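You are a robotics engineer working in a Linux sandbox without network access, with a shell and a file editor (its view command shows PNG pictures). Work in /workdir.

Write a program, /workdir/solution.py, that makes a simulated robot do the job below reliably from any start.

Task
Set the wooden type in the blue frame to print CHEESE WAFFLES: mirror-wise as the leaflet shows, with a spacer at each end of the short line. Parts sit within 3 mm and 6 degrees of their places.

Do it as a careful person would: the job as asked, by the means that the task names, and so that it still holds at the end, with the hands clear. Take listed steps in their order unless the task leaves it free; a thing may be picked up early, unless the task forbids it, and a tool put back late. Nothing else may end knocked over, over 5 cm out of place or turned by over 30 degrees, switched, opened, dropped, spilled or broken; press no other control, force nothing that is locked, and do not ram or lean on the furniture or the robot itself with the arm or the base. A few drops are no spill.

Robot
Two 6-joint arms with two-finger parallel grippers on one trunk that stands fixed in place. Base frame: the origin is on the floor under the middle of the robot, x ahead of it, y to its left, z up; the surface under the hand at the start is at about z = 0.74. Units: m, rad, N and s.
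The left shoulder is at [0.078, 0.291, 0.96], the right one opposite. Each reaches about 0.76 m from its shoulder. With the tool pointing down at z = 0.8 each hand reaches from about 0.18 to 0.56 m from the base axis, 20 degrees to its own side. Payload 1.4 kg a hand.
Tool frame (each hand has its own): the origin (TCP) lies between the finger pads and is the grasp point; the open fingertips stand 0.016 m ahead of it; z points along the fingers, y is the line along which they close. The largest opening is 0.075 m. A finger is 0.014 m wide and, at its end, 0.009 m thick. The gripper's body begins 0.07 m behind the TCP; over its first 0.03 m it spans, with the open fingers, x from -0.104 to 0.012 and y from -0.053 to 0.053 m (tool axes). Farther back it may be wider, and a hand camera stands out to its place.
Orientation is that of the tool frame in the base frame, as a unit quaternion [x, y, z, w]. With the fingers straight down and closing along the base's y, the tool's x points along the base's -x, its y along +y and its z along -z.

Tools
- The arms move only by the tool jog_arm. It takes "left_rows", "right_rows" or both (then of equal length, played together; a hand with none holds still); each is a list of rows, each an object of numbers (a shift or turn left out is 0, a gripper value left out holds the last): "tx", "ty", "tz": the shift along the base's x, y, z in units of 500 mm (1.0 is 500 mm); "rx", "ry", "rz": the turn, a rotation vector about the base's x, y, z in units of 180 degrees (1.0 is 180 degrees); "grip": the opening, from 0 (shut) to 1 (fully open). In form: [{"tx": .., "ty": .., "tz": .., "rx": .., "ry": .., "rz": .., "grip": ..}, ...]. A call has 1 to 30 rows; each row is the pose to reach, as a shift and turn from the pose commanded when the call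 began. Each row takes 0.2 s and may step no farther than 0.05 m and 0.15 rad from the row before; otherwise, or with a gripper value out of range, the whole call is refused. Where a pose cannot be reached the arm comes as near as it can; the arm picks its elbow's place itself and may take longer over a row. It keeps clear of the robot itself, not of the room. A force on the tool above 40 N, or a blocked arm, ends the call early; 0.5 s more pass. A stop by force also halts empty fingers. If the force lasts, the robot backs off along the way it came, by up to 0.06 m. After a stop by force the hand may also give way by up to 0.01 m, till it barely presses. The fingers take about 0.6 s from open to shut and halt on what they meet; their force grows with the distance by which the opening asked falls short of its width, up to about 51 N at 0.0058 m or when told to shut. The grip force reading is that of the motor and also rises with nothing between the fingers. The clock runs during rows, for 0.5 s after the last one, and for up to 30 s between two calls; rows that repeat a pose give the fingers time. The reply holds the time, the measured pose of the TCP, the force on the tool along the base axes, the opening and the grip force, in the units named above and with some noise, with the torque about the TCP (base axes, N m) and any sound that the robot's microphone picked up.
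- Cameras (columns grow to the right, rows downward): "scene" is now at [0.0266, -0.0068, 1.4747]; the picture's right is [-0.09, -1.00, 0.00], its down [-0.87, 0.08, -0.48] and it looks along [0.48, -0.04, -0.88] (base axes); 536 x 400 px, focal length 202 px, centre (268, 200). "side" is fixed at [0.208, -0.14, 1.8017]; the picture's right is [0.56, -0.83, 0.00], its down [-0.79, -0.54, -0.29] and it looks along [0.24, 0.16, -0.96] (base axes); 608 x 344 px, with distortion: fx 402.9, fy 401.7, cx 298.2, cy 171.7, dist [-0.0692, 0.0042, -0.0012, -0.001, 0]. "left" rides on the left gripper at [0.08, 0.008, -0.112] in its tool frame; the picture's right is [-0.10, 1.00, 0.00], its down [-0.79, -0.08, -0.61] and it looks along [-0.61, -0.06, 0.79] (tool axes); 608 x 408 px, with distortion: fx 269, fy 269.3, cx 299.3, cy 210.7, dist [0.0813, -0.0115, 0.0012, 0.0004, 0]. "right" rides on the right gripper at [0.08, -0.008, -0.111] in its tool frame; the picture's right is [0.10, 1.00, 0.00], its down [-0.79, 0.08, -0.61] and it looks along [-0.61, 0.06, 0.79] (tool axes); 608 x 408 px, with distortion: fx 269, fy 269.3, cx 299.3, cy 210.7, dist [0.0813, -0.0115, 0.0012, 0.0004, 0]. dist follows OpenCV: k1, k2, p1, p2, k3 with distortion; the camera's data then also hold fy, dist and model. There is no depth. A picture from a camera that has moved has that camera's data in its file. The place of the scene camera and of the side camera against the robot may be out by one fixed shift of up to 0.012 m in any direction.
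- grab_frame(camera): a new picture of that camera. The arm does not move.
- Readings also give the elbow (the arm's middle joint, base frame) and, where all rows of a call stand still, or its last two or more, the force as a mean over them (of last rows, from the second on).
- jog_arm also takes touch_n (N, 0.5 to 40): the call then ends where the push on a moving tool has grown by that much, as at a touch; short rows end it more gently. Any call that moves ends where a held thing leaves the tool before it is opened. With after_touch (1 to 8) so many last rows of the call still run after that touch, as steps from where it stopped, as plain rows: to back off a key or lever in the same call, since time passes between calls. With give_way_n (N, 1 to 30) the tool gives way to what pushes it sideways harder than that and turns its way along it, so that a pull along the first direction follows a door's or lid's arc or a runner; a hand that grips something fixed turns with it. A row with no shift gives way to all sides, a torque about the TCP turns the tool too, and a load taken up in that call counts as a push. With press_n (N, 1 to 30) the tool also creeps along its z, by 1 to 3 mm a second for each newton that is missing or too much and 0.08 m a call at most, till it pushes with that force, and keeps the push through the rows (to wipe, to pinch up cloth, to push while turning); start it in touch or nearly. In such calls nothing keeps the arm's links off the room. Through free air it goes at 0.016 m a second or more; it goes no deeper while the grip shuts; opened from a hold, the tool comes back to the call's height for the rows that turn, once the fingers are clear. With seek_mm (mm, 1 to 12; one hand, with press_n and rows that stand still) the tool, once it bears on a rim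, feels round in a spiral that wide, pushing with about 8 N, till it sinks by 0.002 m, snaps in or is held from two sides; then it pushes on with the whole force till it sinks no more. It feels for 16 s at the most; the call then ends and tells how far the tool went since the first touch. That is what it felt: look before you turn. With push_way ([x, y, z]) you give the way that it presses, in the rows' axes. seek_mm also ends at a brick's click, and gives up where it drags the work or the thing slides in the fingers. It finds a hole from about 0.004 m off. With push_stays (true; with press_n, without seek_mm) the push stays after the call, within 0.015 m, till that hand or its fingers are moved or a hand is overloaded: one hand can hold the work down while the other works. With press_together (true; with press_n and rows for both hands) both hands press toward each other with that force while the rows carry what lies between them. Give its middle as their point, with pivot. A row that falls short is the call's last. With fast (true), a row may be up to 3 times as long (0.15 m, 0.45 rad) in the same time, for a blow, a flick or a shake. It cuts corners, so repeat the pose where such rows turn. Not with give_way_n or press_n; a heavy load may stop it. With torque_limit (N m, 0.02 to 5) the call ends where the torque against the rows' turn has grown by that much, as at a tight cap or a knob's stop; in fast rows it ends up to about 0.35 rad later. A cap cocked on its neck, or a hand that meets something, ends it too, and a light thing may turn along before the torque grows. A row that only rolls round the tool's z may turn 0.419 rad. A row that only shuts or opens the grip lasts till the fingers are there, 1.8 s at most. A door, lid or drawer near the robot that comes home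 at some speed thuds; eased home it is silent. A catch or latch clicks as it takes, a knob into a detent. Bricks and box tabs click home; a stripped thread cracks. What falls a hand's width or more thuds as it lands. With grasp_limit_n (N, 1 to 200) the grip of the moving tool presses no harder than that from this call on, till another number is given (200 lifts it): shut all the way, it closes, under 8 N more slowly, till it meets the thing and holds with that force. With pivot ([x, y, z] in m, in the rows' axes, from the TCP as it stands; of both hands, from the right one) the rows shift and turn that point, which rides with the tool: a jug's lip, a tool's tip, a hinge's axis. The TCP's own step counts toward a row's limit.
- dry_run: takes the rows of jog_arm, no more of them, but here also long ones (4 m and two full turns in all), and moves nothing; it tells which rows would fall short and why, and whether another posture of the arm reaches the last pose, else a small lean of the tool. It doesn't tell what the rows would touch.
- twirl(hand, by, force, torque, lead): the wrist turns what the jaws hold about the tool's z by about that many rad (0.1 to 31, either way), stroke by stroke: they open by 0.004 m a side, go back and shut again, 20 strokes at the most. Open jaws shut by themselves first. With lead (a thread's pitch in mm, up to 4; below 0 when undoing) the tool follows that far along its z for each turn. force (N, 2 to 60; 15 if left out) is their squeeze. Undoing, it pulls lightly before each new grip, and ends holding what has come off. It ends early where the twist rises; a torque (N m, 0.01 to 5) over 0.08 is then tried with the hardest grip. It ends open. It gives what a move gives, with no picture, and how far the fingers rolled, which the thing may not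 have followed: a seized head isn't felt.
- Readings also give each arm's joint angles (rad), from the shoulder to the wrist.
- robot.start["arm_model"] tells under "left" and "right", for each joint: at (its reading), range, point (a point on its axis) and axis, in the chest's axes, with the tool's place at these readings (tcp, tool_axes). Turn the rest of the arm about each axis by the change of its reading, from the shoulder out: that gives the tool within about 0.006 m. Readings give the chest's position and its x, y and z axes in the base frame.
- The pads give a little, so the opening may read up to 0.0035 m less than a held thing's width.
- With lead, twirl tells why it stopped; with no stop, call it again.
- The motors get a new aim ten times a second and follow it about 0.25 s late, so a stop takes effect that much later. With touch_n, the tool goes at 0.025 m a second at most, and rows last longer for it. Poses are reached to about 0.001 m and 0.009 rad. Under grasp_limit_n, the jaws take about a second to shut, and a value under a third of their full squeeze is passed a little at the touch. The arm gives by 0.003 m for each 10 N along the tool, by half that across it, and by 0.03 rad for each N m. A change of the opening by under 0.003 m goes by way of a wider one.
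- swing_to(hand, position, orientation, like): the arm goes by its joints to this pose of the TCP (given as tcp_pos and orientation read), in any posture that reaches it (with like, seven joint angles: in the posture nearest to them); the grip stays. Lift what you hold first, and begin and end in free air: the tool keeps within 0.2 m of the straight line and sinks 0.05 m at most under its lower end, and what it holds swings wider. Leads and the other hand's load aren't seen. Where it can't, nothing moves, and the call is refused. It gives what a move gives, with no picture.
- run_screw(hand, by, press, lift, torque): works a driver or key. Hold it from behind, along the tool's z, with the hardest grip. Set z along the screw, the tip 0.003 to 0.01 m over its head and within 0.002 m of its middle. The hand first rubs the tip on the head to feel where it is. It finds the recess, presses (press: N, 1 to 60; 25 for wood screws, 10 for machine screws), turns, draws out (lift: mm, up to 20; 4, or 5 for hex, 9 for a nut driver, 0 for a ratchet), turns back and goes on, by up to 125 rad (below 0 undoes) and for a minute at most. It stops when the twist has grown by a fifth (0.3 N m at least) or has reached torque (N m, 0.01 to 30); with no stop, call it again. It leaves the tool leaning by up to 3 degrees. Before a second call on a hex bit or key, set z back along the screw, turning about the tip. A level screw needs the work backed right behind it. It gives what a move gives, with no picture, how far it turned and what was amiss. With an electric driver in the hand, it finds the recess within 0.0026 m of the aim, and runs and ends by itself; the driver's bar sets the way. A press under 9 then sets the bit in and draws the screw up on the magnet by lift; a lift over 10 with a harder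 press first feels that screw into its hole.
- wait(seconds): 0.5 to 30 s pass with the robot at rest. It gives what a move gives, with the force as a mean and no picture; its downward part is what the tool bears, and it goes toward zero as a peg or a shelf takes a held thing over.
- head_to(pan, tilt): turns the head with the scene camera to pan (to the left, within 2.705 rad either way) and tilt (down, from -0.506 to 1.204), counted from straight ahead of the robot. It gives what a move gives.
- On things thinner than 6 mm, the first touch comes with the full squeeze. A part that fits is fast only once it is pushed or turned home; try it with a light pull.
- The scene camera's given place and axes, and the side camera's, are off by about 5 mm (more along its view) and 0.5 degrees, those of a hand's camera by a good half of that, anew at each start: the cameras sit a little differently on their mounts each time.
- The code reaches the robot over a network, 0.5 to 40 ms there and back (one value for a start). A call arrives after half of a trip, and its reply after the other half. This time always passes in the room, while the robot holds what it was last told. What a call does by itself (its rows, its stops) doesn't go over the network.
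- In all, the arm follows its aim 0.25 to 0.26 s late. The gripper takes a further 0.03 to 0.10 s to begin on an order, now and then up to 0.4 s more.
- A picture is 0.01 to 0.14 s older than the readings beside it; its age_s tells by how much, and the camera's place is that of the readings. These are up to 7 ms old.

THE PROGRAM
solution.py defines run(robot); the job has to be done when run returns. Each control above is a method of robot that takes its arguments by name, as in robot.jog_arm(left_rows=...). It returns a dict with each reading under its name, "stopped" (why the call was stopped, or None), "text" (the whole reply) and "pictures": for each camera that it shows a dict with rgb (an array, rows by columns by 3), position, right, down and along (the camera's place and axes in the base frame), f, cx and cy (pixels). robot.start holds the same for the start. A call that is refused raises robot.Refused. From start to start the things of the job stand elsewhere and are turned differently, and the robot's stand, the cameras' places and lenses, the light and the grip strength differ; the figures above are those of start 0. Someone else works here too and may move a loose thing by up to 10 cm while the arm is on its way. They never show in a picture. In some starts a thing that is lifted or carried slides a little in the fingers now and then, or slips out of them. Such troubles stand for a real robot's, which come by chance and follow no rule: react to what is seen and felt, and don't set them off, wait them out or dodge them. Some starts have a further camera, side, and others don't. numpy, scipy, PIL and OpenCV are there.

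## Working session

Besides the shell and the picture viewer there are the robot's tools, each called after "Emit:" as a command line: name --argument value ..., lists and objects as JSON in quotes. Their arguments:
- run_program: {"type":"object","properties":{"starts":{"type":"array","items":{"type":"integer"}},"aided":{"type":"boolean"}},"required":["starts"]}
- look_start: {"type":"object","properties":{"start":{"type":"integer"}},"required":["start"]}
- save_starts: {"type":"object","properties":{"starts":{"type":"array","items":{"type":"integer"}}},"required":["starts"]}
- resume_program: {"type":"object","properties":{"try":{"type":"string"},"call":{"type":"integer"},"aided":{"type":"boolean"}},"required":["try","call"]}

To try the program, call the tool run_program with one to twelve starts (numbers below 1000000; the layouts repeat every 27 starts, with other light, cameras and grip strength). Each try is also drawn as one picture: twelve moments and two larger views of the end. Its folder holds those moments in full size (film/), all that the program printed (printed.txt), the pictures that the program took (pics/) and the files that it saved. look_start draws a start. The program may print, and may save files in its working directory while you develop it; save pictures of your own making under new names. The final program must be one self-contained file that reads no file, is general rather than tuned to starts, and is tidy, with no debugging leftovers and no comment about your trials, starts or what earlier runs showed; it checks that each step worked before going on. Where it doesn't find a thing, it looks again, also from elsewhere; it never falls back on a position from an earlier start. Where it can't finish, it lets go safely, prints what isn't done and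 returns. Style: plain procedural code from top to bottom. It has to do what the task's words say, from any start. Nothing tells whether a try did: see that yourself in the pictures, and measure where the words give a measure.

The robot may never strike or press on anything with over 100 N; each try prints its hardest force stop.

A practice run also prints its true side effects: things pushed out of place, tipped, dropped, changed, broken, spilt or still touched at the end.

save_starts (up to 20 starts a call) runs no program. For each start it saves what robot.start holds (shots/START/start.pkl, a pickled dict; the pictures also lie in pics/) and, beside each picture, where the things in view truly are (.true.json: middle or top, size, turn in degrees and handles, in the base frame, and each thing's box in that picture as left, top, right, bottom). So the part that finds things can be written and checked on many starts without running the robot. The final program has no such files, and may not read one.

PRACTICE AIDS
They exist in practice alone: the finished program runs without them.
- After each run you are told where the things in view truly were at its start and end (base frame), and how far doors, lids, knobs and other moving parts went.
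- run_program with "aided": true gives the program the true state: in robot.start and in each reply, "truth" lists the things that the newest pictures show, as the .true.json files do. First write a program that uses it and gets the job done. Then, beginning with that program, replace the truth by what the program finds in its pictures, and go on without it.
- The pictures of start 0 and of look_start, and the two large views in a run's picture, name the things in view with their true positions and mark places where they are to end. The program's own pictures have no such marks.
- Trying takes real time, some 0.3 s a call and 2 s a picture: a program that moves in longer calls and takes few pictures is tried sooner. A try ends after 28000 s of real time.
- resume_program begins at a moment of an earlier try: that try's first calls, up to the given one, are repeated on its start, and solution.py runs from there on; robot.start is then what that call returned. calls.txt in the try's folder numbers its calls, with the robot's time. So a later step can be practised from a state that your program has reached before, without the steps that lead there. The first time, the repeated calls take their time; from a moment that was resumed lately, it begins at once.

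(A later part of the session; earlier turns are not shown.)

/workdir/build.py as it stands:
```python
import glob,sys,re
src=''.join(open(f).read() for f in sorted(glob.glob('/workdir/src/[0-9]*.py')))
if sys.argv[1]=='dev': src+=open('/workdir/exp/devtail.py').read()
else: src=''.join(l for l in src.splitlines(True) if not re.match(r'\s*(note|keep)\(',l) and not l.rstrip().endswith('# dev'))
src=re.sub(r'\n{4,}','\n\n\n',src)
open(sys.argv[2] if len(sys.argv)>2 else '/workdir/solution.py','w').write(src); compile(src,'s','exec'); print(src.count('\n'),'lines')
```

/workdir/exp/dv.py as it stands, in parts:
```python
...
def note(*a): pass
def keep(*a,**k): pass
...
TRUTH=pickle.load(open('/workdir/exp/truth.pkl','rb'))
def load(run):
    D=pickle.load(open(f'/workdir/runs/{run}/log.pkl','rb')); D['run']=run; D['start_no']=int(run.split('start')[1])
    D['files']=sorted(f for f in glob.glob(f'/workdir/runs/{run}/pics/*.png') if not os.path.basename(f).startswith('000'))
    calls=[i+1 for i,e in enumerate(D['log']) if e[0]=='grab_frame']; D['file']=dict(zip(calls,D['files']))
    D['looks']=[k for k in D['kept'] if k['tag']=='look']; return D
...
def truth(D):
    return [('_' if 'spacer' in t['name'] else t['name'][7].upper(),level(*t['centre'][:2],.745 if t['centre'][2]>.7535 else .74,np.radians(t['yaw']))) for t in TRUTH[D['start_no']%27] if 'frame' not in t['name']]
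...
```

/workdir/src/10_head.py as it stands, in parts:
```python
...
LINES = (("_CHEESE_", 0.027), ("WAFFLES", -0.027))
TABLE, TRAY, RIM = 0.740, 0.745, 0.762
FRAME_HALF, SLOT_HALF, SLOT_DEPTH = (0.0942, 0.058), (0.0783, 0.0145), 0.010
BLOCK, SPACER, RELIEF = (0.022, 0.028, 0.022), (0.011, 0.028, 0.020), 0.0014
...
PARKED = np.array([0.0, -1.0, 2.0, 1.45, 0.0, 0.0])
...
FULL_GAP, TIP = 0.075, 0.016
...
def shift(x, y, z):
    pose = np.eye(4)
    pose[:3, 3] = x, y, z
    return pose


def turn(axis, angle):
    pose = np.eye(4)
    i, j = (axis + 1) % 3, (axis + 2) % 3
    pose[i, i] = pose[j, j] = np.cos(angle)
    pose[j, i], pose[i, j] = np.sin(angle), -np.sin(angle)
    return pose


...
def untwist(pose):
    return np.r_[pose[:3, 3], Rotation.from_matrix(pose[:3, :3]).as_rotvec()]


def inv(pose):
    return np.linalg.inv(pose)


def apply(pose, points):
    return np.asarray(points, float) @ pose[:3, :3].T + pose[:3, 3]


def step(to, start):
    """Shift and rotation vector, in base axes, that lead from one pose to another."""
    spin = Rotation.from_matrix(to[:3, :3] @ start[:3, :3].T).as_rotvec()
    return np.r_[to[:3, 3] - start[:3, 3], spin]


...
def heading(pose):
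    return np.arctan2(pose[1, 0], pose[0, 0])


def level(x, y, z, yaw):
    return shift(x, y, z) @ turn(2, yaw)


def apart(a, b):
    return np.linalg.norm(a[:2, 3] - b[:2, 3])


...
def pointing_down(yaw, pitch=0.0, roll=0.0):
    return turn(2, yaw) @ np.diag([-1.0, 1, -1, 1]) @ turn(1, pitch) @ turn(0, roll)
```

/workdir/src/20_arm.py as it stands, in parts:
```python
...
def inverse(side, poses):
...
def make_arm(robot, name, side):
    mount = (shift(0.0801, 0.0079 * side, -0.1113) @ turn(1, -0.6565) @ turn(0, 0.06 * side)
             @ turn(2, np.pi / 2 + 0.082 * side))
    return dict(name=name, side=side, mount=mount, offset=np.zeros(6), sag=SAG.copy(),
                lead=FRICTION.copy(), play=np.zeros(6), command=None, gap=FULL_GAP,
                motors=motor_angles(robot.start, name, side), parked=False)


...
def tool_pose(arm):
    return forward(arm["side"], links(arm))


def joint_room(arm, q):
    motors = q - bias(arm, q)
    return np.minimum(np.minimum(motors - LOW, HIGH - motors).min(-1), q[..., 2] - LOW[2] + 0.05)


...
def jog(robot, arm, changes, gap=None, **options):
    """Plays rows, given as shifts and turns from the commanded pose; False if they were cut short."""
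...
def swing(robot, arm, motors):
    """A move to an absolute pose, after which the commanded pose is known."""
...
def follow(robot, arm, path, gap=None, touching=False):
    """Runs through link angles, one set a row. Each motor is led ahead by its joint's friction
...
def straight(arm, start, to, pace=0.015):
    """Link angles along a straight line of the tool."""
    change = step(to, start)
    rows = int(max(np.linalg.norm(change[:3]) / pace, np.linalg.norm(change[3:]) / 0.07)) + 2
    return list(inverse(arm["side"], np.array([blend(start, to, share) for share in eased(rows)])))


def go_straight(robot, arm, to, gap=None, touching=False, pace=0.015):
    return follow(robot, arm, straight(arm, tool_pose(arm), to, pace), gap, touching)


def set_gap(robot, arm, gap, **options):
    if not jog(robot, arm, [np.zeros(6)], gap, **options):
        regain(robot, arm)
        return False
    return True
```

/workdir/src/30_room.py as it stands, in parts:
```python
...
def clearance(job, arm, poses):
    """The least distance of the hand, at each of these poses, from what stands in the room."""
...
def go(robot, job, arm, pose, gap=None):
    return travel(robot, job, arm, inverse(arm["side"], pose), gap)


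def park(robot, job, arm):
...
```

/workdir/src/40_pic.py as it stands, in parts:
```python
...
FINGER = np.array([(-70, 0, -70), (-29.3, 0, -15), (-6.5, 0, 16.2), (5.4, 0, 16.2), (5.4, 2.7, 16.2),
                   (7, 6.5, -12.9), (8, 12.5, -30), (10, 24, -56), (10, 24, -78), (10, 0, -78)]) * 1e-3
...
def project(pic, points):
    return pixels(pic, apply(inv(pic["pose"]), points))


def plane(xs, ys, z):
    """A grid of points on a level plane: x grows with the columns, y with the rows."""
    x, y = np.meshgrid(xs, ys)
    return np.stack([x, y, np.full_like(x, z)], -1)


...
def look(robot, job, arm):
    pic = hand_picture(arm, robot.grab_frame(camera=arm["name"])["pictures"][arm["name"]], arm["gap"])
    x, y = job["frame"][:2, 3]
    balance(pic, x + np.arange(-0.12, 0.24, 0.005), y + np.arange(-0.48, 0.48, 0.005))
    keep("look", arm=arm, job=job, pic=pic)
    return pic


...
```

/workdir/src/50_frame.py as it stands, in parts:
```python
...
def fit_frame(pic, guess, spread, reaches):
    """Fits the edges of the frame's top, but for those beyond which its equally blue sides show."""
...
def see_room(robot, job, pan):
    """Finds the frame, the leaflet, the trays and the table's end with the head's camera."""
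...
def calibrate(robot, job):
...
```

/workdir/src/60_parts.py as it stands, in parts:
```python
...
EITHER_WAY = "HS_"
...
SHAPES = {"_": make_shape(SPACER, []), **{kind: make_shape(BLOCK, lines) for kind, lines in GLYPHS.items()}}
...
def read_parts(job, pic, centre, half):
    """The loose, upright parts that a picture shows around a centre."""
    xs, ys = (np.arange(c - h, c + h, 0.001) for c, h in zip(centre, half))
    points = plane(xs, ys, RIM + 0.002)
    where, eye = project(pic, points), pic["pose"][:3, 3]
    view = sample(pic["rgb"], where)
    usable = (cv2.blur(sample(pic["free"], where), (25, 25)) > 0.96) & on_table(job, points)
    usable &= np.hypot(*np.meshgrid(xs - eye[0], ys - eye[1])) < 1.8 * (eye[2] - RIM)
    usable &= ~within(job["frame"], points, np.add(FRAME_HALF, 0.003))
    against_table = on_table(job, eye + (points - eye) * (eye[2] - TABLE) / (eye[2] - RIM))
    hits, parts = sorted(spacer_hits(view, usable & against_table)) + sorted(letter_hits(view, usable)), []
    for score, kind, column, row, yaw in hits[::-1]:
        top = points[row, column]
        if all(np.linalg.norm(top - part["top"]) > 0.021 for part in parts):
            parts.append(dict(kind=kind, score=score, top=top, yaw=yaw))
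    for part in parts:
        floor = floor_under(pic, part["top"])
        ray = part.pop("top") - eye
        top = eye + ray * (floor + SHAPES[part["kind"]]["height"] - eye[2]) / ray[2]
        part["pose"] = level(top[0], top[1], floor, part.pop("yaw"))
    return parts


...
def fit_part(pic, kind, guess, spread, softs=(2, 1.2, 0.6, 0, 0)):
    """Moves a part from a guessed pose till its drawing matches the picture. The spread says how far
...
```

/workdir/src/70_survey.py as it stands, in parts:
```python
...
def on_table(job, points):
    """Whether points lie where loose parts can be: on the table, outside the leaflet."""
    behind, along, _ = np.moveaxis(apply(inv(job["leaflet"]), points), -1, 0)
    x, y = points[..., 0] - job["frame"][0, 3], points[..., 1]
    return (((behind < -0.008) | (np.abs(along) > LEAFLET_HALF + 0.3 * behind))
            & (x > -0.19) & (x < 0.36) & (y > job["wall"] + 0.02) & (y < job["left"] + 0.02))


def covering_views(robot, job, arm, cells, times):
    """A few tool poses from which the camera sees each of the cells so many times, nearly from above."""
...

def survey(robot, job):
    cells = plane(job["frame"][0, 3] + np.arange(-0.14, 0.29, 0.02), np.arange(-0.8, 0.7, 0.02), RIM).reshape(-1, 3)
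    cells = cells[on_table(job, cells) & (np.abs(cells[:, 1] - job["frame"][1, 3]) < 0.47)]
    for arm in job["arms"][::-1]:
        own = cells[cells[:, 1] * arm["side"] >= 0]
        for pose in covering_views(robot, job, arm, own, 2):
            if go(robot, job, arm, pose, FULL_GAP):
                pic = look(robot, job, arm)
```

View /workdir/view/a.png

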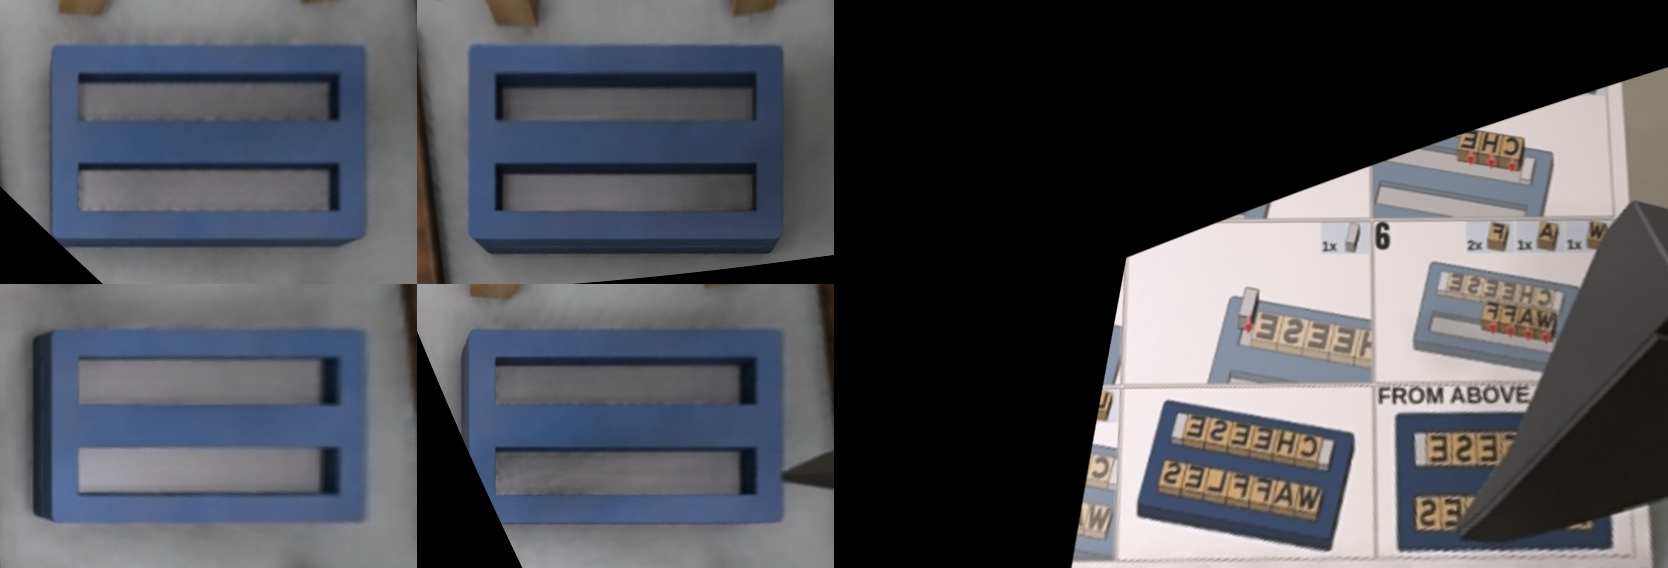

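```bash
cd /workdir && python3 - <<'E'
s=open('src/60_parts.py').read()
s=s.replace('''    usable &= np.hypot(*np.meshgrid(xs - eye[0], ys - eye[1])) < 1.8 * (eye[2] - RIM)
''','''    usable &= np.hypot(*np.meshgrid(xs - eye[0], ys - eye[1])) < max(1.25 * (eye[2] - RIM), 0.17)
''')
s+='''

def hide(pic, kind, pose):
    """A copy of the picture with a part masked out."""
    cover = np.zeros(pic["free"].shape, np.uint8)
    corners = project(pic, apply(pose, SHAPES[kind]["corners"] * (1, 1, 1.07)))
    cv2.fillConvexPoly(cover, cv2.convexHull(corners.astype(np.int32)), 1)
    return dict(pic, free=pic["free"] * (1 - cv2.dilate(cover, np.ones((5, 5), np.uint8))))
'''
open('src/60_parts.py','w').write(s)
s=open('src/70_survey.py').read()
a=s.index('def survey(')
s=s[:a]+'''def merge(parts, new):
    """Enters a sighting in a list of parts, in place of a poorer sighting of the same thing."""
    same = [part for part in parts if apart(part["pose"], new["pose"]) < (0.032 if part["kind"] == new["kind"] else 0.019)]
    if all(part["score"] + (part["kind"] != "_") < new["score"] + (new["kind"] != "_") for part in same):
        parts[:] = [part for part in parts if not any(part is other for other in same)] + [new]


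def search(robot, job, centre, half, times):
    """Maps the parts within a rectangle anew, with the cameras of both hands."""
    def inside(points):
        return (np.abs(points[..., :2] - centre) < half).all(-1)

    cells = plane(job["frame"][0, 3] + np.arange(-0.14, 0.29, 0.02), np.arange(-0.8, 0.7, 0.02), RIM).reshape(-1, 3)
    cells, found = cells[on_table(job, cells) & inside(cells)], []
    for arm in sorted(job["arms"], key=lambda arm: arm["parked"]):
        own = cells[cells[:, 1] * arm["side"] >= 0]
        for pose in covering_views(robot, job, arm, own, times) if len(own) else ():
            if go(robot, job, arm, pose, FULL_GAP):
                for part in read_parts(job, look(robot, job, arm), centre, np.add(half, 0.04)):
                    merge(found, part)
    for part in job["parts"]:
        if not inside(part["pose"][:3, 3]):
            merge(found, dict(part, score=0.5))
    job["parts"] = found
    note("map", " ".join(f"{p['kind']}{p['score']:.2f}" for p in found if p["score"] != 0.5))
    keep("map", job=job)


def survey(robot, job, times):
    search(robot, job, job["frame"][:2, 3] + (0.08, 0), (0.23, 0.48), times)


def notice(job, pic, centre):
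    """Brings the map up to date around a place, and returns the parts that were seen there."""
    seen = read_parts(job, pic, centre, (0.1, 0.1))
    for part in seen:
        merge(job["parts"], dict(part, score=part["score"] + 0.3))
    return seen
'''
open('src/70_survey.py','w').write(s)
E
cat > src/75_plan.py <<'E'


# ---------------------------------------------------------------- planning

GRIP_HEIGHT, CARRY, SPARE_GAP, LEAN = 0.011, 0.045, 0.012, 0.28


def make_places():
    """Each part's place in the frame, in the order of setting, packed against the right end of its slot."""
    places = []
    for text, y in LINES:
        edge = SLOT_HALF[0]
        for index, kind in enumerate(text):
            width = SHAPES[kind]["size"][0]
            places.append(dict(kind=kind, pose=shift(edge - width / 2, y, -SLOT_DEPTH), first=index == 0,
                               last=index == len(text) - 1, filled=False))
            edge -= width
    return places


def make_grip(kind, quarter, pitch, roll=0.0, skew=0.0, beside=False):
    """A way to hold a part: the tool's pose in the part's axes, the width held, and how awkward it is.
    With a neighbour beside its place, the fingers are drawn away from the part's right face."""
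    width, depth, height = SHAPES[kind]["size"]
    tool = pointing_down(quarter * np.pi / 2 + skew, pitch, roll)
    held = width if quarter % 2 else depth
    edges = np.concatenate([np.linspace(FINGER[i], FINGER[j], 40) for i, j in ((2, 1), (3, 5), (2, 3))])
    pads = apply(tool, [edges * (1, 0, 1) + (0, side * held / 2, 0) for side in (-1, 1)]).reshape(-1, 3)
    rise = GRIP_HEIGHT - 0.004 * min(abs(roll) / 0.2, 1) - pads[:, 2].min()
    pads = pads[pads[:, 2] + rise < BLOCK[2] + 0.001]
    middle = (pads.min(0) + pads.max(0)) / 2
    shy = max(pads[:, 0].max() - middle[0] + 0.0018 - width / 2, 0) * beside
    cost = abs(pitch) * (0.7 if pitch < 0 else 1) + 5 * abs(roll) + 3 * abs(skew) + 60 * shy + 0.1 * (quarter % 2)
    return dict(tool=shift(-middle[0] - shy, -middle[1], rise) @ tool, width=held, cost=cost,
                opening=held * np.cos(skew) + (width + depth - held) * abs(np.sin(skew)) + 0.015 * abs(roll) + SPARE_GAP,
                hover=0.05 + 0.04 * max(-pitch - 0.3, 0))


def strain(job, arm, poses):
    """What it costs to bring the tool to poses: infinite out of reach, and rising near limits and obstacles."""
    room, cost = joint_room(arm, inverse(arm["side"], poses)), np.full(poses.shape[:-2], np.inf)
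    reached = room > 0.03
    if reached.any():
        gap = clearance(job, arm, poses[reached])
        cost[reached] = np.where(gap > 0, 3 * np.maximum(0.25 - room[reached], 0) + 60 * np.maximum(0.012 - gap, 0), np.inf)
    return cost


def crowding(job, poses, opening, own):
    """What it costs to lower the open fingers near other parts or the frame."""
    outline = [(x, side * (opening / 2 + y), z) for side in (-1, 1) for y in (0, 0.009)
               for x, z in ((0.007, TIP), (0, TIP), (-0.007, TIP), (-0.016, 0.003))]
    points = np.array(outline) @ np.swapaxes(poses[..., :3, :3], -1, -2) + poses[..., None, :3, 3]
    boxes = [(job["frame"], FRAME_HALF)] + [(part["pose"], np.array(SHAPES[part["kind"]]["size"][:2]) / 2)
                                            for part in job["parts"] if part is not own]
    gap = np.min([(np.abs(apply(inv(pose), points)[..., :2]) - half).max(-1) for pose, half in boxes], (0, -1))
    return 250 * np.maximum(0.004 - gap, 0)


def grip_cost(job, arm, grip, poses, own):
    """What it costs to pick up or put down a part that stands at these poses."""
    tools = poses @ grip["tool"]
    cost = np.maximum(strain(job, arm, tools), strain(job, arm, shift(0, 0, grip["hover"]) @ tools))
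    if np.isfinite(cost).any():
        cost[np.isfinite(cost)] += crowding(job, tools[np.isfinite(cost)], grip["opening"], own)
    return cost


def leaning(job, place, wall, x, y, z, lean):
    """A part's pose over its place, leaning toward one wall of the slot. Its lowest edge lies x from
    its place along the slot, y beyond that wall and z above the rim."""
    return (job["frame"] @ place["pose"] @ shift(x, wall * (SLOT_HALF[1] + y), SLOT_DEPTH + z)
            @ turn(0, -wall * lean) @ shift(0, -wall * BLOCK[1] / 2, 0))


def entry_cost(job, arm, place, tool):
    """What it costs to set a part that is held in this way, and the wall toward which it had better lean."""
    costs = [(strain(job, arm, np.array([leaning(job, place, wall, 0, 0, z, lean) @ tool for z, lean in
                                         ((0.02, LEAN), (-0.004, LEAN), (-0.007, 0), (0.04, 0))])).max(), wall)
             for wall in (1, -1)]
    return min(costs)


def setting_grips(job, place):
    """The arms and grips with which a part can be set in a place, each with its cost."""
    ways = []
    for arm, quarter, pitch in itertools.product(job["arms"], (0, 2), (-0.42, -0.28, -0.14, 0, 0.15, 0.3)):
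        grip = make_grip(place["kind"], quarter, pitch, beside=not place["first"])
        ways.append((grip["cost"] + 1.5 * entry_cost(job, arm, place, grip["tool"])[0], arm, grip))
    return [way for way in ways if np.isfinite(way[0])]


def ways_round(kind):
    return (0, np.pi) if kind in EITHER_WAY else (0,)


def free_spots(job, own):
    """Level places on the table or in a tray, well away from rims and from everything that stands there."""
    ground, trays = job["ground"], job["trays"].astype(np.uint8)
    margin = 0.005 * sum(cv2.distanceTransform(mask, cv2.DIST_L2, 3) for mask in (trays, 1 - trays)) - 0.012
    margin = np.minimum(margin, (np.abs(apply(inv(job["frame"]), ground)[..., :2]) - FRAME_HALF).max(-1) - 0.005)
    margin = np.minimum(margin, -apply(inv(job["leaflet"]), ground)[..., 0] - 0.02)
    for part in job["parts"]:
        if part is not own:
            margin = np.minimum(margin, np.linalg.norm(ground[..., :2] - part["pose"][:2, 3], axis=-1) - 0.024)
    near = ground[..., :2] - job["frame"][:2, 3]
    good = (margin > 0.022) & (near[..., 0] > -0.075) & (near[..., 0] < 0.15) & (np.abs(near[..., 1]) < 0.36)
    good &= (np.indices(good.shape) % 3 == 0).all(0)
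    spots = ground[good] + np.outer(trays[good], (0, 0, TRAY - TABLE))
    return spots, 40 * np.maximum(0.036 - margin[good], 0)


def stopovers(job, place, own):
    """Poses on free spots, each with the cost of taking a part from there to its place."""
    spots, tightness = free_spots(job, own)
    poses = np.array([level(*spot, yaw) for spot in spots for yaw in np.radians(np.arange(0, 360, 15))]).reshape(-1, 4, 4)
    onward = np.full(len(poses), np.inf)
    for (cost, arm, grip), yaw in itertools.product(sorted(setting_grips(job, place), key=lambda way: way[0])[:5],
                                                    ways_round(place["kind"])):
        onward = np.minimum(onward, cost + grip_cost(job, arm, grip, poses @ turn(2, yaw), own))
    return poses, onward + np.repeat(tightness, 24)


def best_stopover(job, arm, grip, own, origin, poses, onward):
    """The best pose in which to put down a part that is held in this way, and its cost."""
    cost = grip_cost(job, arm, grip, poses, own) + np.minimum(onward, 20) + np.linalg.norm(poses[:, :3, 3] - origin, axis=1)
    return (cost.min(), poses[cost.argmin()]) if len(cost) else (np.inf, None)


def choose(job, place):
    """The cheapest way to get a fitting part to a place: at once, or by a stopover and a new grip."""
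    parts = [part for part in job["parts"] if part["kind"] == place["kind"]]
    doubts = [4 * max(0.85 - part["score"], 0) * (part["score"] != 0.5) + 0.7 * part.get("failures", 0) for part in parts]
    plans = []
    for (cost, arm, grip), (part, doubt) in itertools.product(setting_grips(job, place), zip(parts, doubts)):
        for yaw in ways_round(place["kind"]):
            pose = part["pose"] @ turn(2, yaw)
            plans.append(dict(cost=cost + doubt + grip_cost(job, arm, grip, pose[None], part)[0],
                              arm=arm, grip=grip, part=part, pose=pose, direct=True))
    if min([plan["cost"] for plan in plans], default=np.inf) > 1:
        grips = [make_grip(place["kind"], *stance) for stance in itertools.product(
            range(4), (0, 0.3, -0.2, -0.4, -0.55, -0.7, -0.85), (0, -0.15, 0.15, -0.3, 0.3), (0, -0.2, 0.2, -0.4, 0.4))]
        for part, doubt in zip(parts, doubts):
            poses, onward = stopovers(job, place, part)
            for arm in job["arms"]:
                costs = [grip["cost"] + grip_cost(job, arm, grip, part["pose"][None], part)[0] for grip in grips]
                for index in [i for i in np.argsort(costs)[:4] if np.isfinite(costs[i])]:
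                    rest = best_stopover(job, arm, grips[index], part, part["pose"][:3, 3], poses, onward)[0]
                    plans.append(dict(cost=0.8 + doubt + costs[index] + rest, arm=arm, grip=grips[index], part=part,
                                      pose=part["pose"], direct=False))
    return min([plan for plan in plans if np.isfinite(plan["cost"])], key=lambda plan: plan["cost"], default=None)
E
cat > exp/t_plan.py <<'E'
from dv import *
class R:
    def head_to(s,**k): pass
    def grab_frame(s,camera): return dict(pictures=dict(scene=s.p))
def mkjob(s):
    r=R(); D=pickle.load(open(f'../runs/007_start{s}/log.pkl','rb')); r.p=D['scene']; r.start=load('008_start5')['start'] if 0 else START
    job=dict(arms=[make_arm(r,'left',1),make_arm(r,'right',-1)],parts=[]); see_room(r,job,0)
    t=[t for t in TRUTH[s] if 'frame' in t['name']][0]; e=np.r_[np.array(t['centre'][:2])-job['frame'][:2,3],0]
    job.update(frame=shift(*e)@job['frame'],leaflet=shift(*e)@job['leaflet'],ground=job['ground']+e)
    job['parts']=[dict(kind=k,pose=P,score=.95) for k,P in truth(dict(start_no=s))]
    return job
START=load('008_start5')['start']
if __name__=='__main__':
  for s in map(int,sys.argv[1:]):
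    job=mkjob(s); out=[]; t0=time.time()
    for place in make_places():
        txt=place['kind']+':'
        for n in range(3):
            p=choose(job,place)
            if p is None: txt+='NONE'; break
            T=p['grip']['tool']; txt+=f"{p['arm']['name'][0]}{np.degrees(np.arcsin(T[2,0])):.0f}"+(f"({p['cost']:.1f})" if p['cost']>1.5 else '')
            if p['direct']: job['parts']=[q for q in job['parts'] if q is not p['part']]; break
            p['part']['pose']=best_stopover(job,p['arm'],p['grip'],p['part'],p['pose'][:3,3],*stopovers(job,place,p['part']))[1]; txt+='>'
        out.append(txt)
    print(s,round(time.time()-t0),' '.join(out))
E
cd exp; (python3 t_plan.py 1 4 5 8 9 10 > o1.txt 2>&1 & python3 t_plan.py 12 15 16 17 22 24 > o2.txt 2>&1; wait); cat o1.txt o2.txt
```

```text
1 18 _:r0 C:r-32>r0 H:r-16 E:r0 E:r0 S:r0 E:r-11>r0 _:l-16 W:l-23>r0 A:l0>r0 F:r0 F:l-24 L:r-40>r0 E:l-23>l-8 S:r-32>r0
4 9 _:r9 C:r0 H:r-8 E:r0 E:l-8 S:r-8 E:l0>l-24 _:NONE W:l0 A:l0 F:l0 F:r-24 L:r-16 E:l-11>l-8 S:r-16
5 8 _:l-8 C:r-8 H:r-16 E:l-16 E:r-16 S:r0 E:l0>l0 _:r9 W:l0(2.7)>l0 A:l0 F:l0 F:r0 L:r0 E:r0(2.4)>r-16 S:r-24
8 11 _:l0 C:r0 H:r0 E:l0 E:l0 S:r-8 E:r-8 _:l0 W:l-24 A:l-23>l0 F:l0 F:l0(1.9)>r0 L:r-8 E:l0>l0 S:r-8
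9 23 _:r0 C:l-49(2.7)>r0 H:r-24 E:r-8 E:r0>r-16 S:r-24 E:l0>l-24 _:l-40(2.1)>l-24 W:r0 A:l-40(2.7)>r-24 F:r0 F:l-11>l-24 L:r-32>r0 E:l0>l-16 S:r-11>r-8
10 9 _:r0 C:r-24 H:r0 E:r-8 E:r-24 S:r0 E:r-24 _:l-24 W:NONE A:l-40(1.6)>r0 F:r0 F:r-23>r0 L:r0 E:l0>l-8 S:r-23>r0
12 37 _:r-16 C:r-40(2.4)>r-24 H:r-24 E:l17(1.8) E:l0(1.8)>l17 S:r-11(2.4)>l17(1.8) E:r-40(2.8)>l9 _:l-24 W:l0 A:l-40(2.4)>l-16 F:l-8 F:r-32(1.5)>r-24 L:r0(1.6)>l-24 E:l-40(2.1)>l0 S:r0(1.6)>l-24
15 23 _:r0 C:r0 H:r-16 E:r0 E:l0>r-24 S:r-49(2.5)>r-24 E:l0>r-24 _:l0(2.3)>r-24 W:l0(1.6)>r0 A:l0>r0 F:r0 F:r-23>r0 L:r0 E:r-40(2.1)>r0 S:r-40(2.9)>r-8
16 13 _:l-24 C:r0 H:r0 E:l0 E:l0 S:r0 E:r0>r0 _:r9 W:l0(1.5)>r17 A:r9 F:r0 F:l-11>l0 L:r0 E:r0(1.9)>r0 S:r-16
17 12 _:r9 C:r0 H:r0 E:r0 E:r-16 S:r0 E:r17 _:l-24 W:r0 A:l-11>r0 F:r0 F:r-16 L:r0 E:l-32>r0 S:r-8
22 20 _:r0 C:r0 H:r-32>r0 E:r0 E:r0 S:r0 E:l0>r0 _:l-32(2.2)>r0 W:r-40(2.2)>r0 A:r-40(2.9)>r0 F:r0 F:l0>r0 L:r-24 E:l0>r0 S:r-8
24 28 _:r0 C:r0 H:r-8 E:r0 E:l0>r0 S:r0 E:l0>r-16 _:l-11(1.6)>r-24 W:l0>r0 A:l0>r0 F:r0 F:l0>r0 L:r0 E:l-23(1.5)>r0 S:r-24
```

```bash
cd /workdir/exp; cat > t3.py <<'E'
from t_plan import *
job=mkjob(4); place=make_places()[7]
print('ways',[(round(c,2),a['name']) for c,a,g in setting_grips(job,place)])
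for s,kind in ((4,'_'),(10,'W')):
  job=mkjob(s); print(job['leaflet'][:2,3],np.degrees(heading(job['leaflet'])),job['frame'][:2,3])
  for part in [p for p in job['parts'] if p['kind']==kind]:
    print(kind,part['pose'][:3,3],np.degrees(heading(part['pose'])),'leaflet',apply(inv(job['leaflet']),part['pose'][:3,3]))
    st=list(itertools.product(range(4), (0, 0.3, -0.2, -0.4, -0.55, -0.7, -0.85,-1.), (0, -0.15, 0.15, -0.3, 0.3), (0, -0.2, 0.2, -0.4, 0.4)))
    for arm in job['arms']:
        G=[make_grip(kind,*x) for x in st]; T=np.array([part['pose']@g['tool'] for g in G]); H=np.array([shift(0,0,g['hover'])@t for g,t in zip(G,T)])
        room=np.minimum(*[joint_room(arm,inverse(arm['side'],t)) for t in (T,H)]); gap=np.minimum(clearance(job,arm,T),clearance(job,arm,H))
        m=np.minimum(room/5,gap)
        for i in np.argsort(-m)[:3]: print('   ',arm['name'],st[i],round(room[i],3),round(gap[i],4))
E
python3 t3.py
```

```text
ways [(0.63, 'left'), (0.63, 'right'), (0.53, 'right')]
[0.61 0.05] 8.307888029396963 [ 0.42 -0.01]
_ [ 0.28 -0.01  0.74] -169.0 leaflet [-0.33 -0.01  0.  ]
    left (1, -0.55, 0, -0.4) 0.923 0.0217
    left (1, -0.55, 0, -0.2) 0.856 0.0217
    left (1, -0.55, 0, 0) 0.807 0.0217
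    right (3, -0.55, 0, 0.4) 0.694 0.0217
    right (3, -0.55, 0, -0.2) 0.788 0.0217
    right (3, -0.55, 0, 0.2) 0.932 0.0217
_ [0.67 0.33 0.74] -95.0 leaflet [0.1  0.26 0.  ]
    left (1, -0.55, 0.3, 0.2) 0.207 -0.0019
    left (1, -0.85, 0.15, -0.4) 0.546 -0.0021
    left (1, -0.7, 0.3, -0.2) 0.136 -0.0023
    right (1, -1.0, -0.3, -0.2) -0.193 -0.0353
    right (3, 0.3, -0.3, -0.4) -0.193 -0.0041
    right (2, 0.3, 0.3, -0.4) -0.193 -0.0169
[ 0.66 -0.25] 4.870141258612021 [ 0.45 -0.09]
W [0.7  0.02 0.74] 118.00000000000001 leaflet [0.07 0.26 0.  ]
    left (2, -1.0, 0, 0.4) 0.2 -0.0193
    left (2, -1.0, -0.15, 0.2) 0.219 -0.023
    left (2, -1.0, -0.15, 0.4) 0.316 -0.023
    right (3, -1.0, 0.3, 0.4) -0.17 -0.0268
    right (3, -1.0, -0.3, -0.4) -0.193 -0.0374
    right (3, 0.3, 0.3, 0.2) -0.193 -0.001
```

```bash
cd /workdir && python3 - <<'E'
s=open('src/75_plan.py').read()
a=s.index('def make_grip('); b=s.index('def crowding(')
s=s[:a]+'''def make_grip(kind, quarter, pitch, skew=0.0, beside=False):
    """A way to hold a part: the tool's pose in the part's axes, the width held, and how awkward it is.
    With a neighbour beside its place, the fingers are drawn away from the part's right face."""
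    width, depth, _ = SHAPES[kind]["size"]
    held, other = (width, depth) if quarter % 2 else (depth, width)
    tool = pointing_down(quarter * np.pi / 2 + skew, pitch)
    pad = apply(tool, np.concatenate([np.linspace(FINGER[i], FINGER[j], 40) * (1, 0, 1) for i, j in ((2, 1), (3, 5))]))
    rise = GRIP_HEIGHT - pad[:, 2].min()
    pad = pad[pad[:, 2] + rise < BLOCK[2] + 0.001]
    middle = (pad.min(0) + pad.max(0)) / 2 - tool[:3, 0] * 0.03 * max(-pitch - 0.7, 0)
    shy = max(pad[:, 0].max() - middle[0] + 0.0018 - width / 2, 0) * beside
    return dict(tool=shift(-middle[0] - shy, -middle[1], rise) @ tool, width=held, skew=skew,
                cost=abs(pitch) * (0.7 if pitch < 0 else 1) + 2 * abs(skew) + 60 * shy + 0.1 * (quarter % 2),
                opening=held * np.cos(skew) + other * abs(np.sin(skew)) + SPARE_GAP,
                hover=0.05 + 0.035 * max(-pitch - 0.3, 0))


def strain(job, arm, poses):
    """What it costs to bring the tool to poses: infinite out of reach, and rising near limits and obstacles."""
    room, cost = joint_room(arm, inverse(arm["side"], poses)), np.full(poses.shape[:-2], np.inf)
    reached = room > 0.03
    if reached.any():
        gap = clearance(job, arm, poses[reached])
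        cost[reached] = (3 * np.maximum(0.25 - room[reached], 0)
                         + np.interp(gap, (-0.012, 0, 0.012), (4, 0.7, 0), left=np.inf))
    return cost


'''+s[b:]
s=s.replace("range(4), (0, 0.3, -0.2, -0.4, -0.55, -0.7, -0.85), (0, -0.15, 0.15, -0.3, 0.3), (0, -0.2, 0.2, -0.4, 0.4))]","range(4), (0.3, 0, -0.2, -0.4, -0.55, -0.68, -0.78, -0.86, -0.93), np.arange(-4, 5) * 0.175)]")
s=s.replace("def leaning(job, place,","def leaning(frame, place,").replace('return (job["frame"] @ place["pose"] @ shift(x, wall','return (frame @ place["pose"] @ shift(x, wall').replace("leaning(job, place, wall, 0, 0, z, lean)",'leaning(job["frame"], place, wall, 0, 0, z, lean)')
s=s.replace("GRIP_HEIGHT, CARRY, SPARE_GAP, LEAN = 0.011, 0.045, 0.012, 0.28","GRIP_HEIGHT, CARRY, SPARE_GAP, LEAN, SQUEEZE = 0.011, RIM + 0.035, 0.013, 0.28, 25")
open('src/75_plan.py','w').write(s)
E
cat > src/80_handle.py <<'E'


# ---------------------------------------------------------------- handling

def through(arm, poses, pace=0.012):
    """Link angles along straight lines from where the tool is through these poses."""
    ends = [tool_pose(arm)] + poses
    return [q for a, b in zip(ends, ends[1:]) for q in straight(arm, a, b, pace)]


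def settle(robot, arm, pose, tolerance):
    """Moves on till the joints' readings put the tool at a pose."""
    for _ in range(3):
        miss = step(pose, tool_pose(arm))
        note("   settle", (miss * 1e3).round(1))
        if np.abs(miss[:3]).max() < tolerance:
            break
        if not go_straight(robot, arm, pose):
            return False
    return True


def rise(robot, arm, height):
    return go_straight(robot, arm, shift(0, 0, height) @ tool_pose(arm))


def forget(job, part):
    job["parts"] = [other for other in job["parts"] if other is not part]


def find_again(robot, job, pose):
    search(robot, job, pose[:2, 3], (0.12, 0.12), 2)


def close_look(robot, job, plan):
    """Hovers over the planned part and measures its pose; None if it stands otherwise than planned."""
    arm, grip, part, pose = plan["arm"], plan["grip"], plan["part"], plan["pose"]
    if not go(robot, job, arm, shift(0, 0, grip["hover"]) @ pose @ grip["tool"], grip["opening"]):
        return None
    pic = look(robot, job, arm)
    forget(job, part)
    notice(job, pic, pose[:2, 3])
    same = [other for other in job["parts"] if other["kind"] == part["kind"] and other["score"] > 0.9
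            and apart(other["pose"], pose) < 0.11]
    if not same:
        note("not seen", part["kind"], pose[:3, 3])
        find_again(robot, job, pose)
        return None
    found = min(same, key=lambda other: apart(other["pose"], pose))
    found["failures"] = part.get("failures", 0)
    guess = max((found["pose"] @ turn(2, yaw) for yaw in ways_round(part["kind"])), key=lambda p: p[:3, 0] @ pose[:3, 0])
    fit = fit_part(pic, part["kind"], guess, (0.004, 0.004, 0.002, 0.005, 0.005, 0.1))
    keep("fit", pic=pic, kind=part["kind"], guess=guess, fit=fit, arm=arm, job=job)
    if fit and fit["explained"] > 0.6:
        guess = level(*fit["pose"][:3, 3], heading(fit["pose"]))
    note("  seen", found["score"] - 0.3, fit and round(fit["explained"], 2), (step(guess, pose)[[0, 1, 2, 5]] * 1e3).round())
    found["pose"], plan["part"] = guess, found
    if apart(guess, pose) > 0.015 or not np.isfinite(grip_cost(job, arm, grip, guess[None], found)[0]):
        return None
    return guess if guess[:3, 0] @ pose[:3, 0] > np.cos(0.25) else None


def pick(robot, job, plan):
    """Takes up the planned part and returns its pose in the tool's axes, or None."""
    arm, grip = plan["arm"], plan["grip"]
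    pose = close_look(robot, job, plan)
    if pose is None:
        return None
    part, tool = plan["part"], pose @ grip["tool"]
    part["failures"] += 1
    if not (follow(robot, arm, through(arm, [shift(0, 0, 0.022) @ tool, tool])) and settle(robot, arm, tool, 0.002)):
        return None
    held = inv(tool_pose(arm)) @ pose
    held[1, 3] = 0
    set_gap(robot, arm, 0, grasp_limit_n=SQUEEZE)
    jog(robot, arm, [np.zeros(6)] * 2)
    note("  gripped", arm["gap"] * 1e3, (step(tool, tool_pose(arm)) * 1e3).round(1))
    squarely = -0.0035 < arm["gap"] - grip["width"] < 0.001
    if not (squarely or not plan["direct"] and arm["gap"] > 0.006):
        set_gap(robot, arm, grip["opening"])
        rise(robot, arm, grip["hover"])
        return None
    forget(job, part)
    rise(robot, arm, CARRY - pose[2, 3])
    return held @ turn(2, grip["skew"] * squarely)


def holding(arm):
    return arm["gap"] > 0.006


def put_down(robot, job, arm, place, held):
    """Stands the held part on a free spot, turned so that it can be taken to its place from there."""
    grip = dict(tool=inv(held), hover=0.05, opening=arm["gap"] + SPARE_GAP)
    for _ in range(3):
        origin = (tool_pose(arm) @ held)[:3, 3]
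        pose = best_stopover(job, arm, grip, None, origin, *stopovers(job, place, None))[1]
        tool = pose @ grip["tool"]
        if go(robot, job, arm, shift(0, 0, CARRY - pose[2, 3]) @ tool) and holding(arm):
            notice(job, hide(look(robot, job, arm), place["kind"], tool_pose(arm) @ held), pose[:2, 3])
            if all(apart(part["pose"], pose) > 0.04 for part in job["parts"]):
                break
        if not holding(arm):
            return
    go_straight(robot, arm, shift(0, 0, -0.001) @ tool, touching=True, pace=0.01)
    job["parts"].append(dict(kind=place["kind"], pose=pose, score=1))
    set_gap(robot, arm, grip["opening"])
    rise(robot, arm, 0.05)


def locate_frame(job, pic, guess, spread, reaches):
    """The frame's pose in a picture, with the type that is already set masked out."""
    for place in job["places"]:
        if place["filled"]:
            pic = hide(pic, place["kind"], guess @ place["pose"])
    fit = fit_frame(pic, guess, spread, reaches)
    return fit and pic["pose"] @ fit["pose"]


def measure(robot, job, arm, place, held, frame, reaches):
    """From one picture: the frame's pose, and the held part's pose in the tool's axes."""
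    pic, tool = look(robot, job, arm), tool_pose(arm)
    fit = fit_part(pic, place["kind"], tool @ held, (0.002, 0.0005, 0.002, 0.02, 0.04, 0.04))
    keep("fit", pic=pic, kind=place["kind"], guess=tool @ held, fit=fit, arm=arm, job=job, frame=frame)
    note("  held", fit and round(fit["explained"], 2), fit and (untwist(inv(tool @ held) @ fit["pose"]) * 1e3).round(1))
    if fit and fit["explained"] > 0.6:
        held = inv(tool) @ fit["pose"]
    seen = locate_frame(job, hide(pic, place["kind"], tool @ held), frame, (0.004, 0.004, 0.002, 0.01, 0.01, 0.02), reaches)
    note("  frame", None if seen is None else (untwist(inv(frame) @ seen) * 1e3).round(1))
    return seen, held


def insert(robot, job, arm, place, held):
    """Dips one edge of the held part into the slot, leans it on the wall, rights it, and packs it up
    to its neighbour. Tells whether it went in, and how the part now sits in the hand."""
    wall = entry_cost(job, arm, place, inv(held))[1]

    def at(x, y, z, lean=LEAN):
        return leaning(frame, place, wall, x, y, z, lean) @ inv(held)

    frame = job["frame"]
    if not (go(robot, job, arm, at(-0.005, -0.004, CARRY - RIM)) and go_straight(robot, arm, at(-0.005, -0.004, 0.02))):
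        return False, held
    frame, held = measure(robot, job, arm, place, held, frame, (16, 10, 6, 4, 3))
    if frame is None:
        return False, held
    job["frame"] = level(*frame[:2, 3], RIM, heading(frame))
    x = 0.0003 if place["last"] else -0.003
    above = [at(-0.005, -0.004, 0.016), at(-0.005, -0.004, 0.005), at(x, -0.004, 0.004)]
    if not (follow(robot, arm, through(arm, above, 0.006), touching=place["last"])
            and follow(robot, arm, through(arm, [at(x, -0.004, -0.004)], 0.003), touching=True)):
        return False, held
    note("  dipped", (untwist(inv(at(x, -0.004, -0.004) @ held) @ tool_pose(arm) @ held) * 1e3).round(1))
    righted = [at(x, 0.002, -0.004), at(x, 0.002, -0.005, 0), at(x, 0, -0.0075, 0)]
    if not follow(robot, arm, through(arm, righted, 0.003), touching=True):
        return False, held
    note("  righted", (untwist(inv(frame @ place["pose"]) @ tool_pose(arm) @ held) * 1e3).round(1))
    seen, held = measure(robot, job, arm, place, held, frame, (8, 5, 3, 3))
    frame = frame if seen is None else seen
    off = untwist(inv(frame @ place["pose"]) @ tool_pose(arm) @ held)
    note("  in slot", (off * 1e3).round(1))
    if off[2] > SLOT_DEPTH - 0.004:
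        rise(robot, arm, 0.035)
        return False, held
    follow(robot, arm, through(arm, [at(0.002, -0.0005, -0.0075, 0), at(0, -0.0005, -0.0075, 0)], 0.003), touching=True)
    note("  packed", (untwist(inv(frame @ place["pose"]) @ tool_pose(arm) @ held) * 1e3).round(1))
    set_gap(robot, arm, BLOCK[1] + SPARE_GAP)
    rise(robot, arm, 0.045)
    return True, held


def seated(robot, job, arm, place):
    pic = look(robot, job, arm)
    frame = locate_frame(job, hide(pic, place["kind"], job["frame"] @ place["pose"]), job["frame"],
                         (0.004, 0.004, 0.002, 0.01, 0.01, 0.02), (10, 6, 4, 3))
    frame = job["frame"] if frame is None else frame
    fit = fit_part(pic, place["kind"], frame @ place["pose"], (0.003, 0.002, 0.003, 0.1, 0.1, 0.05))
    keep("fit", pic=pic, kind=place["kind"], guess=frame @ place["pose"], fit=fit, arm=arm, job=job, frame=frame)
    note("  seated", fit and round(fit["explained"], 2), fit and (untwist(inv(frame @ place["pose"]) @ fit["pose"]) * 1e3).round(1))
    return True


def fill(robot, job, place):
    for _ in range(8):
        plan = choose(job, place)
        if plan is None:
            survey(robot, job, 2)
            continue
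        arm = plan["arm"]
        note("PLAN", place["kind"], arm["name"], plan["direct"], plan["cost"], np.degrees(np.arcsin(plan["grip"]["tool"][2, 0])).round(), plan["grip"]["skew"])
        held = pick(robot, job, plan)
        if held is None:
            continue
        for _ in range(3 if plan["direct"] else 0):
            done, held = insert(robot, job, arm, place, held)
            if done:
                return seated(robot, job, arm, place)
            if not holding(arm):
                break
        if holding(arm):
            put_down(robot, job, arm, place, held)
    return False
E
cat > src/90_run.py <<'E'


def run(robot):
    arms = [make_arm(robot, "left", 1), make_arm(robot, "right", -1)]
    job = dict(arms=arms, parts=[], places=make_places())
    for arm in arms:
        swing(robot, arm, PARKED)
        arm["parked"] = True
    if not any(see_room(robot, job, pan) for pan in (0, 0.3, -0.3)):
        return
    calibrate(robot, job)
    survey(robot, job, 2)
    for place in job["places"][:3]:
        place["filled"] = fill(robot, job, place)
        if not place["filled"]:
            break
    for arm in arms:
        park(robot, job, arm)
E
cd exp; (python3 t_plan.py 4 9 > o1.txt 2>&1 & python3 t_plan.py 10 15 > o2.txt 2>&1; wait); cat o1.txt o2.txt; cd ..; python3 build.py dev
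```

```text
4 9 _:r9 C:r0 H:r-8 E:r0 E:l-8 S:r-8 E:l0>l-24 _:l-49(4.6)>l-24 W:l0 A:l0 F:l0 F:r-24 L:r-16 E:l-11>l-8 S:r-16
9 22 _:r0 C:l-45(2.3)>r0 H:r-24 E:r-8 E:r0>r-16 S:r-24 E:l0>l-24 _:l-39(2.1)>l-24 W:r0 A:l-45(2.3)>r0 F:r0 F:l-11>l-24 L:r-32>r0 E:l0>l-16 S:r-11>r-8
10 10 _:r0 C:r-24 H:r0 E:r-8 E:r-24 S:r0 E:r-24 _:l-24 W:l-53(7.6)>r0 A:l-45(1.7)>r0 F:r0 F:r-23>r0 L:r0 E:l0>l-8 S:r-23>r0
15 26 _:r0 C:r0 H:r-16 E:r0 E:l0>r-24 S:r-39(2.6)>r-24 E:l0>r-24 _:l0(2.3)>r-24 W:l0(1.6)>r0 A:l0>r0 F:r0 F:r-23>r0 L:r0 E:r-39(1.9)>r0 S:r-49(2.5)>r-8
1350 lines
```

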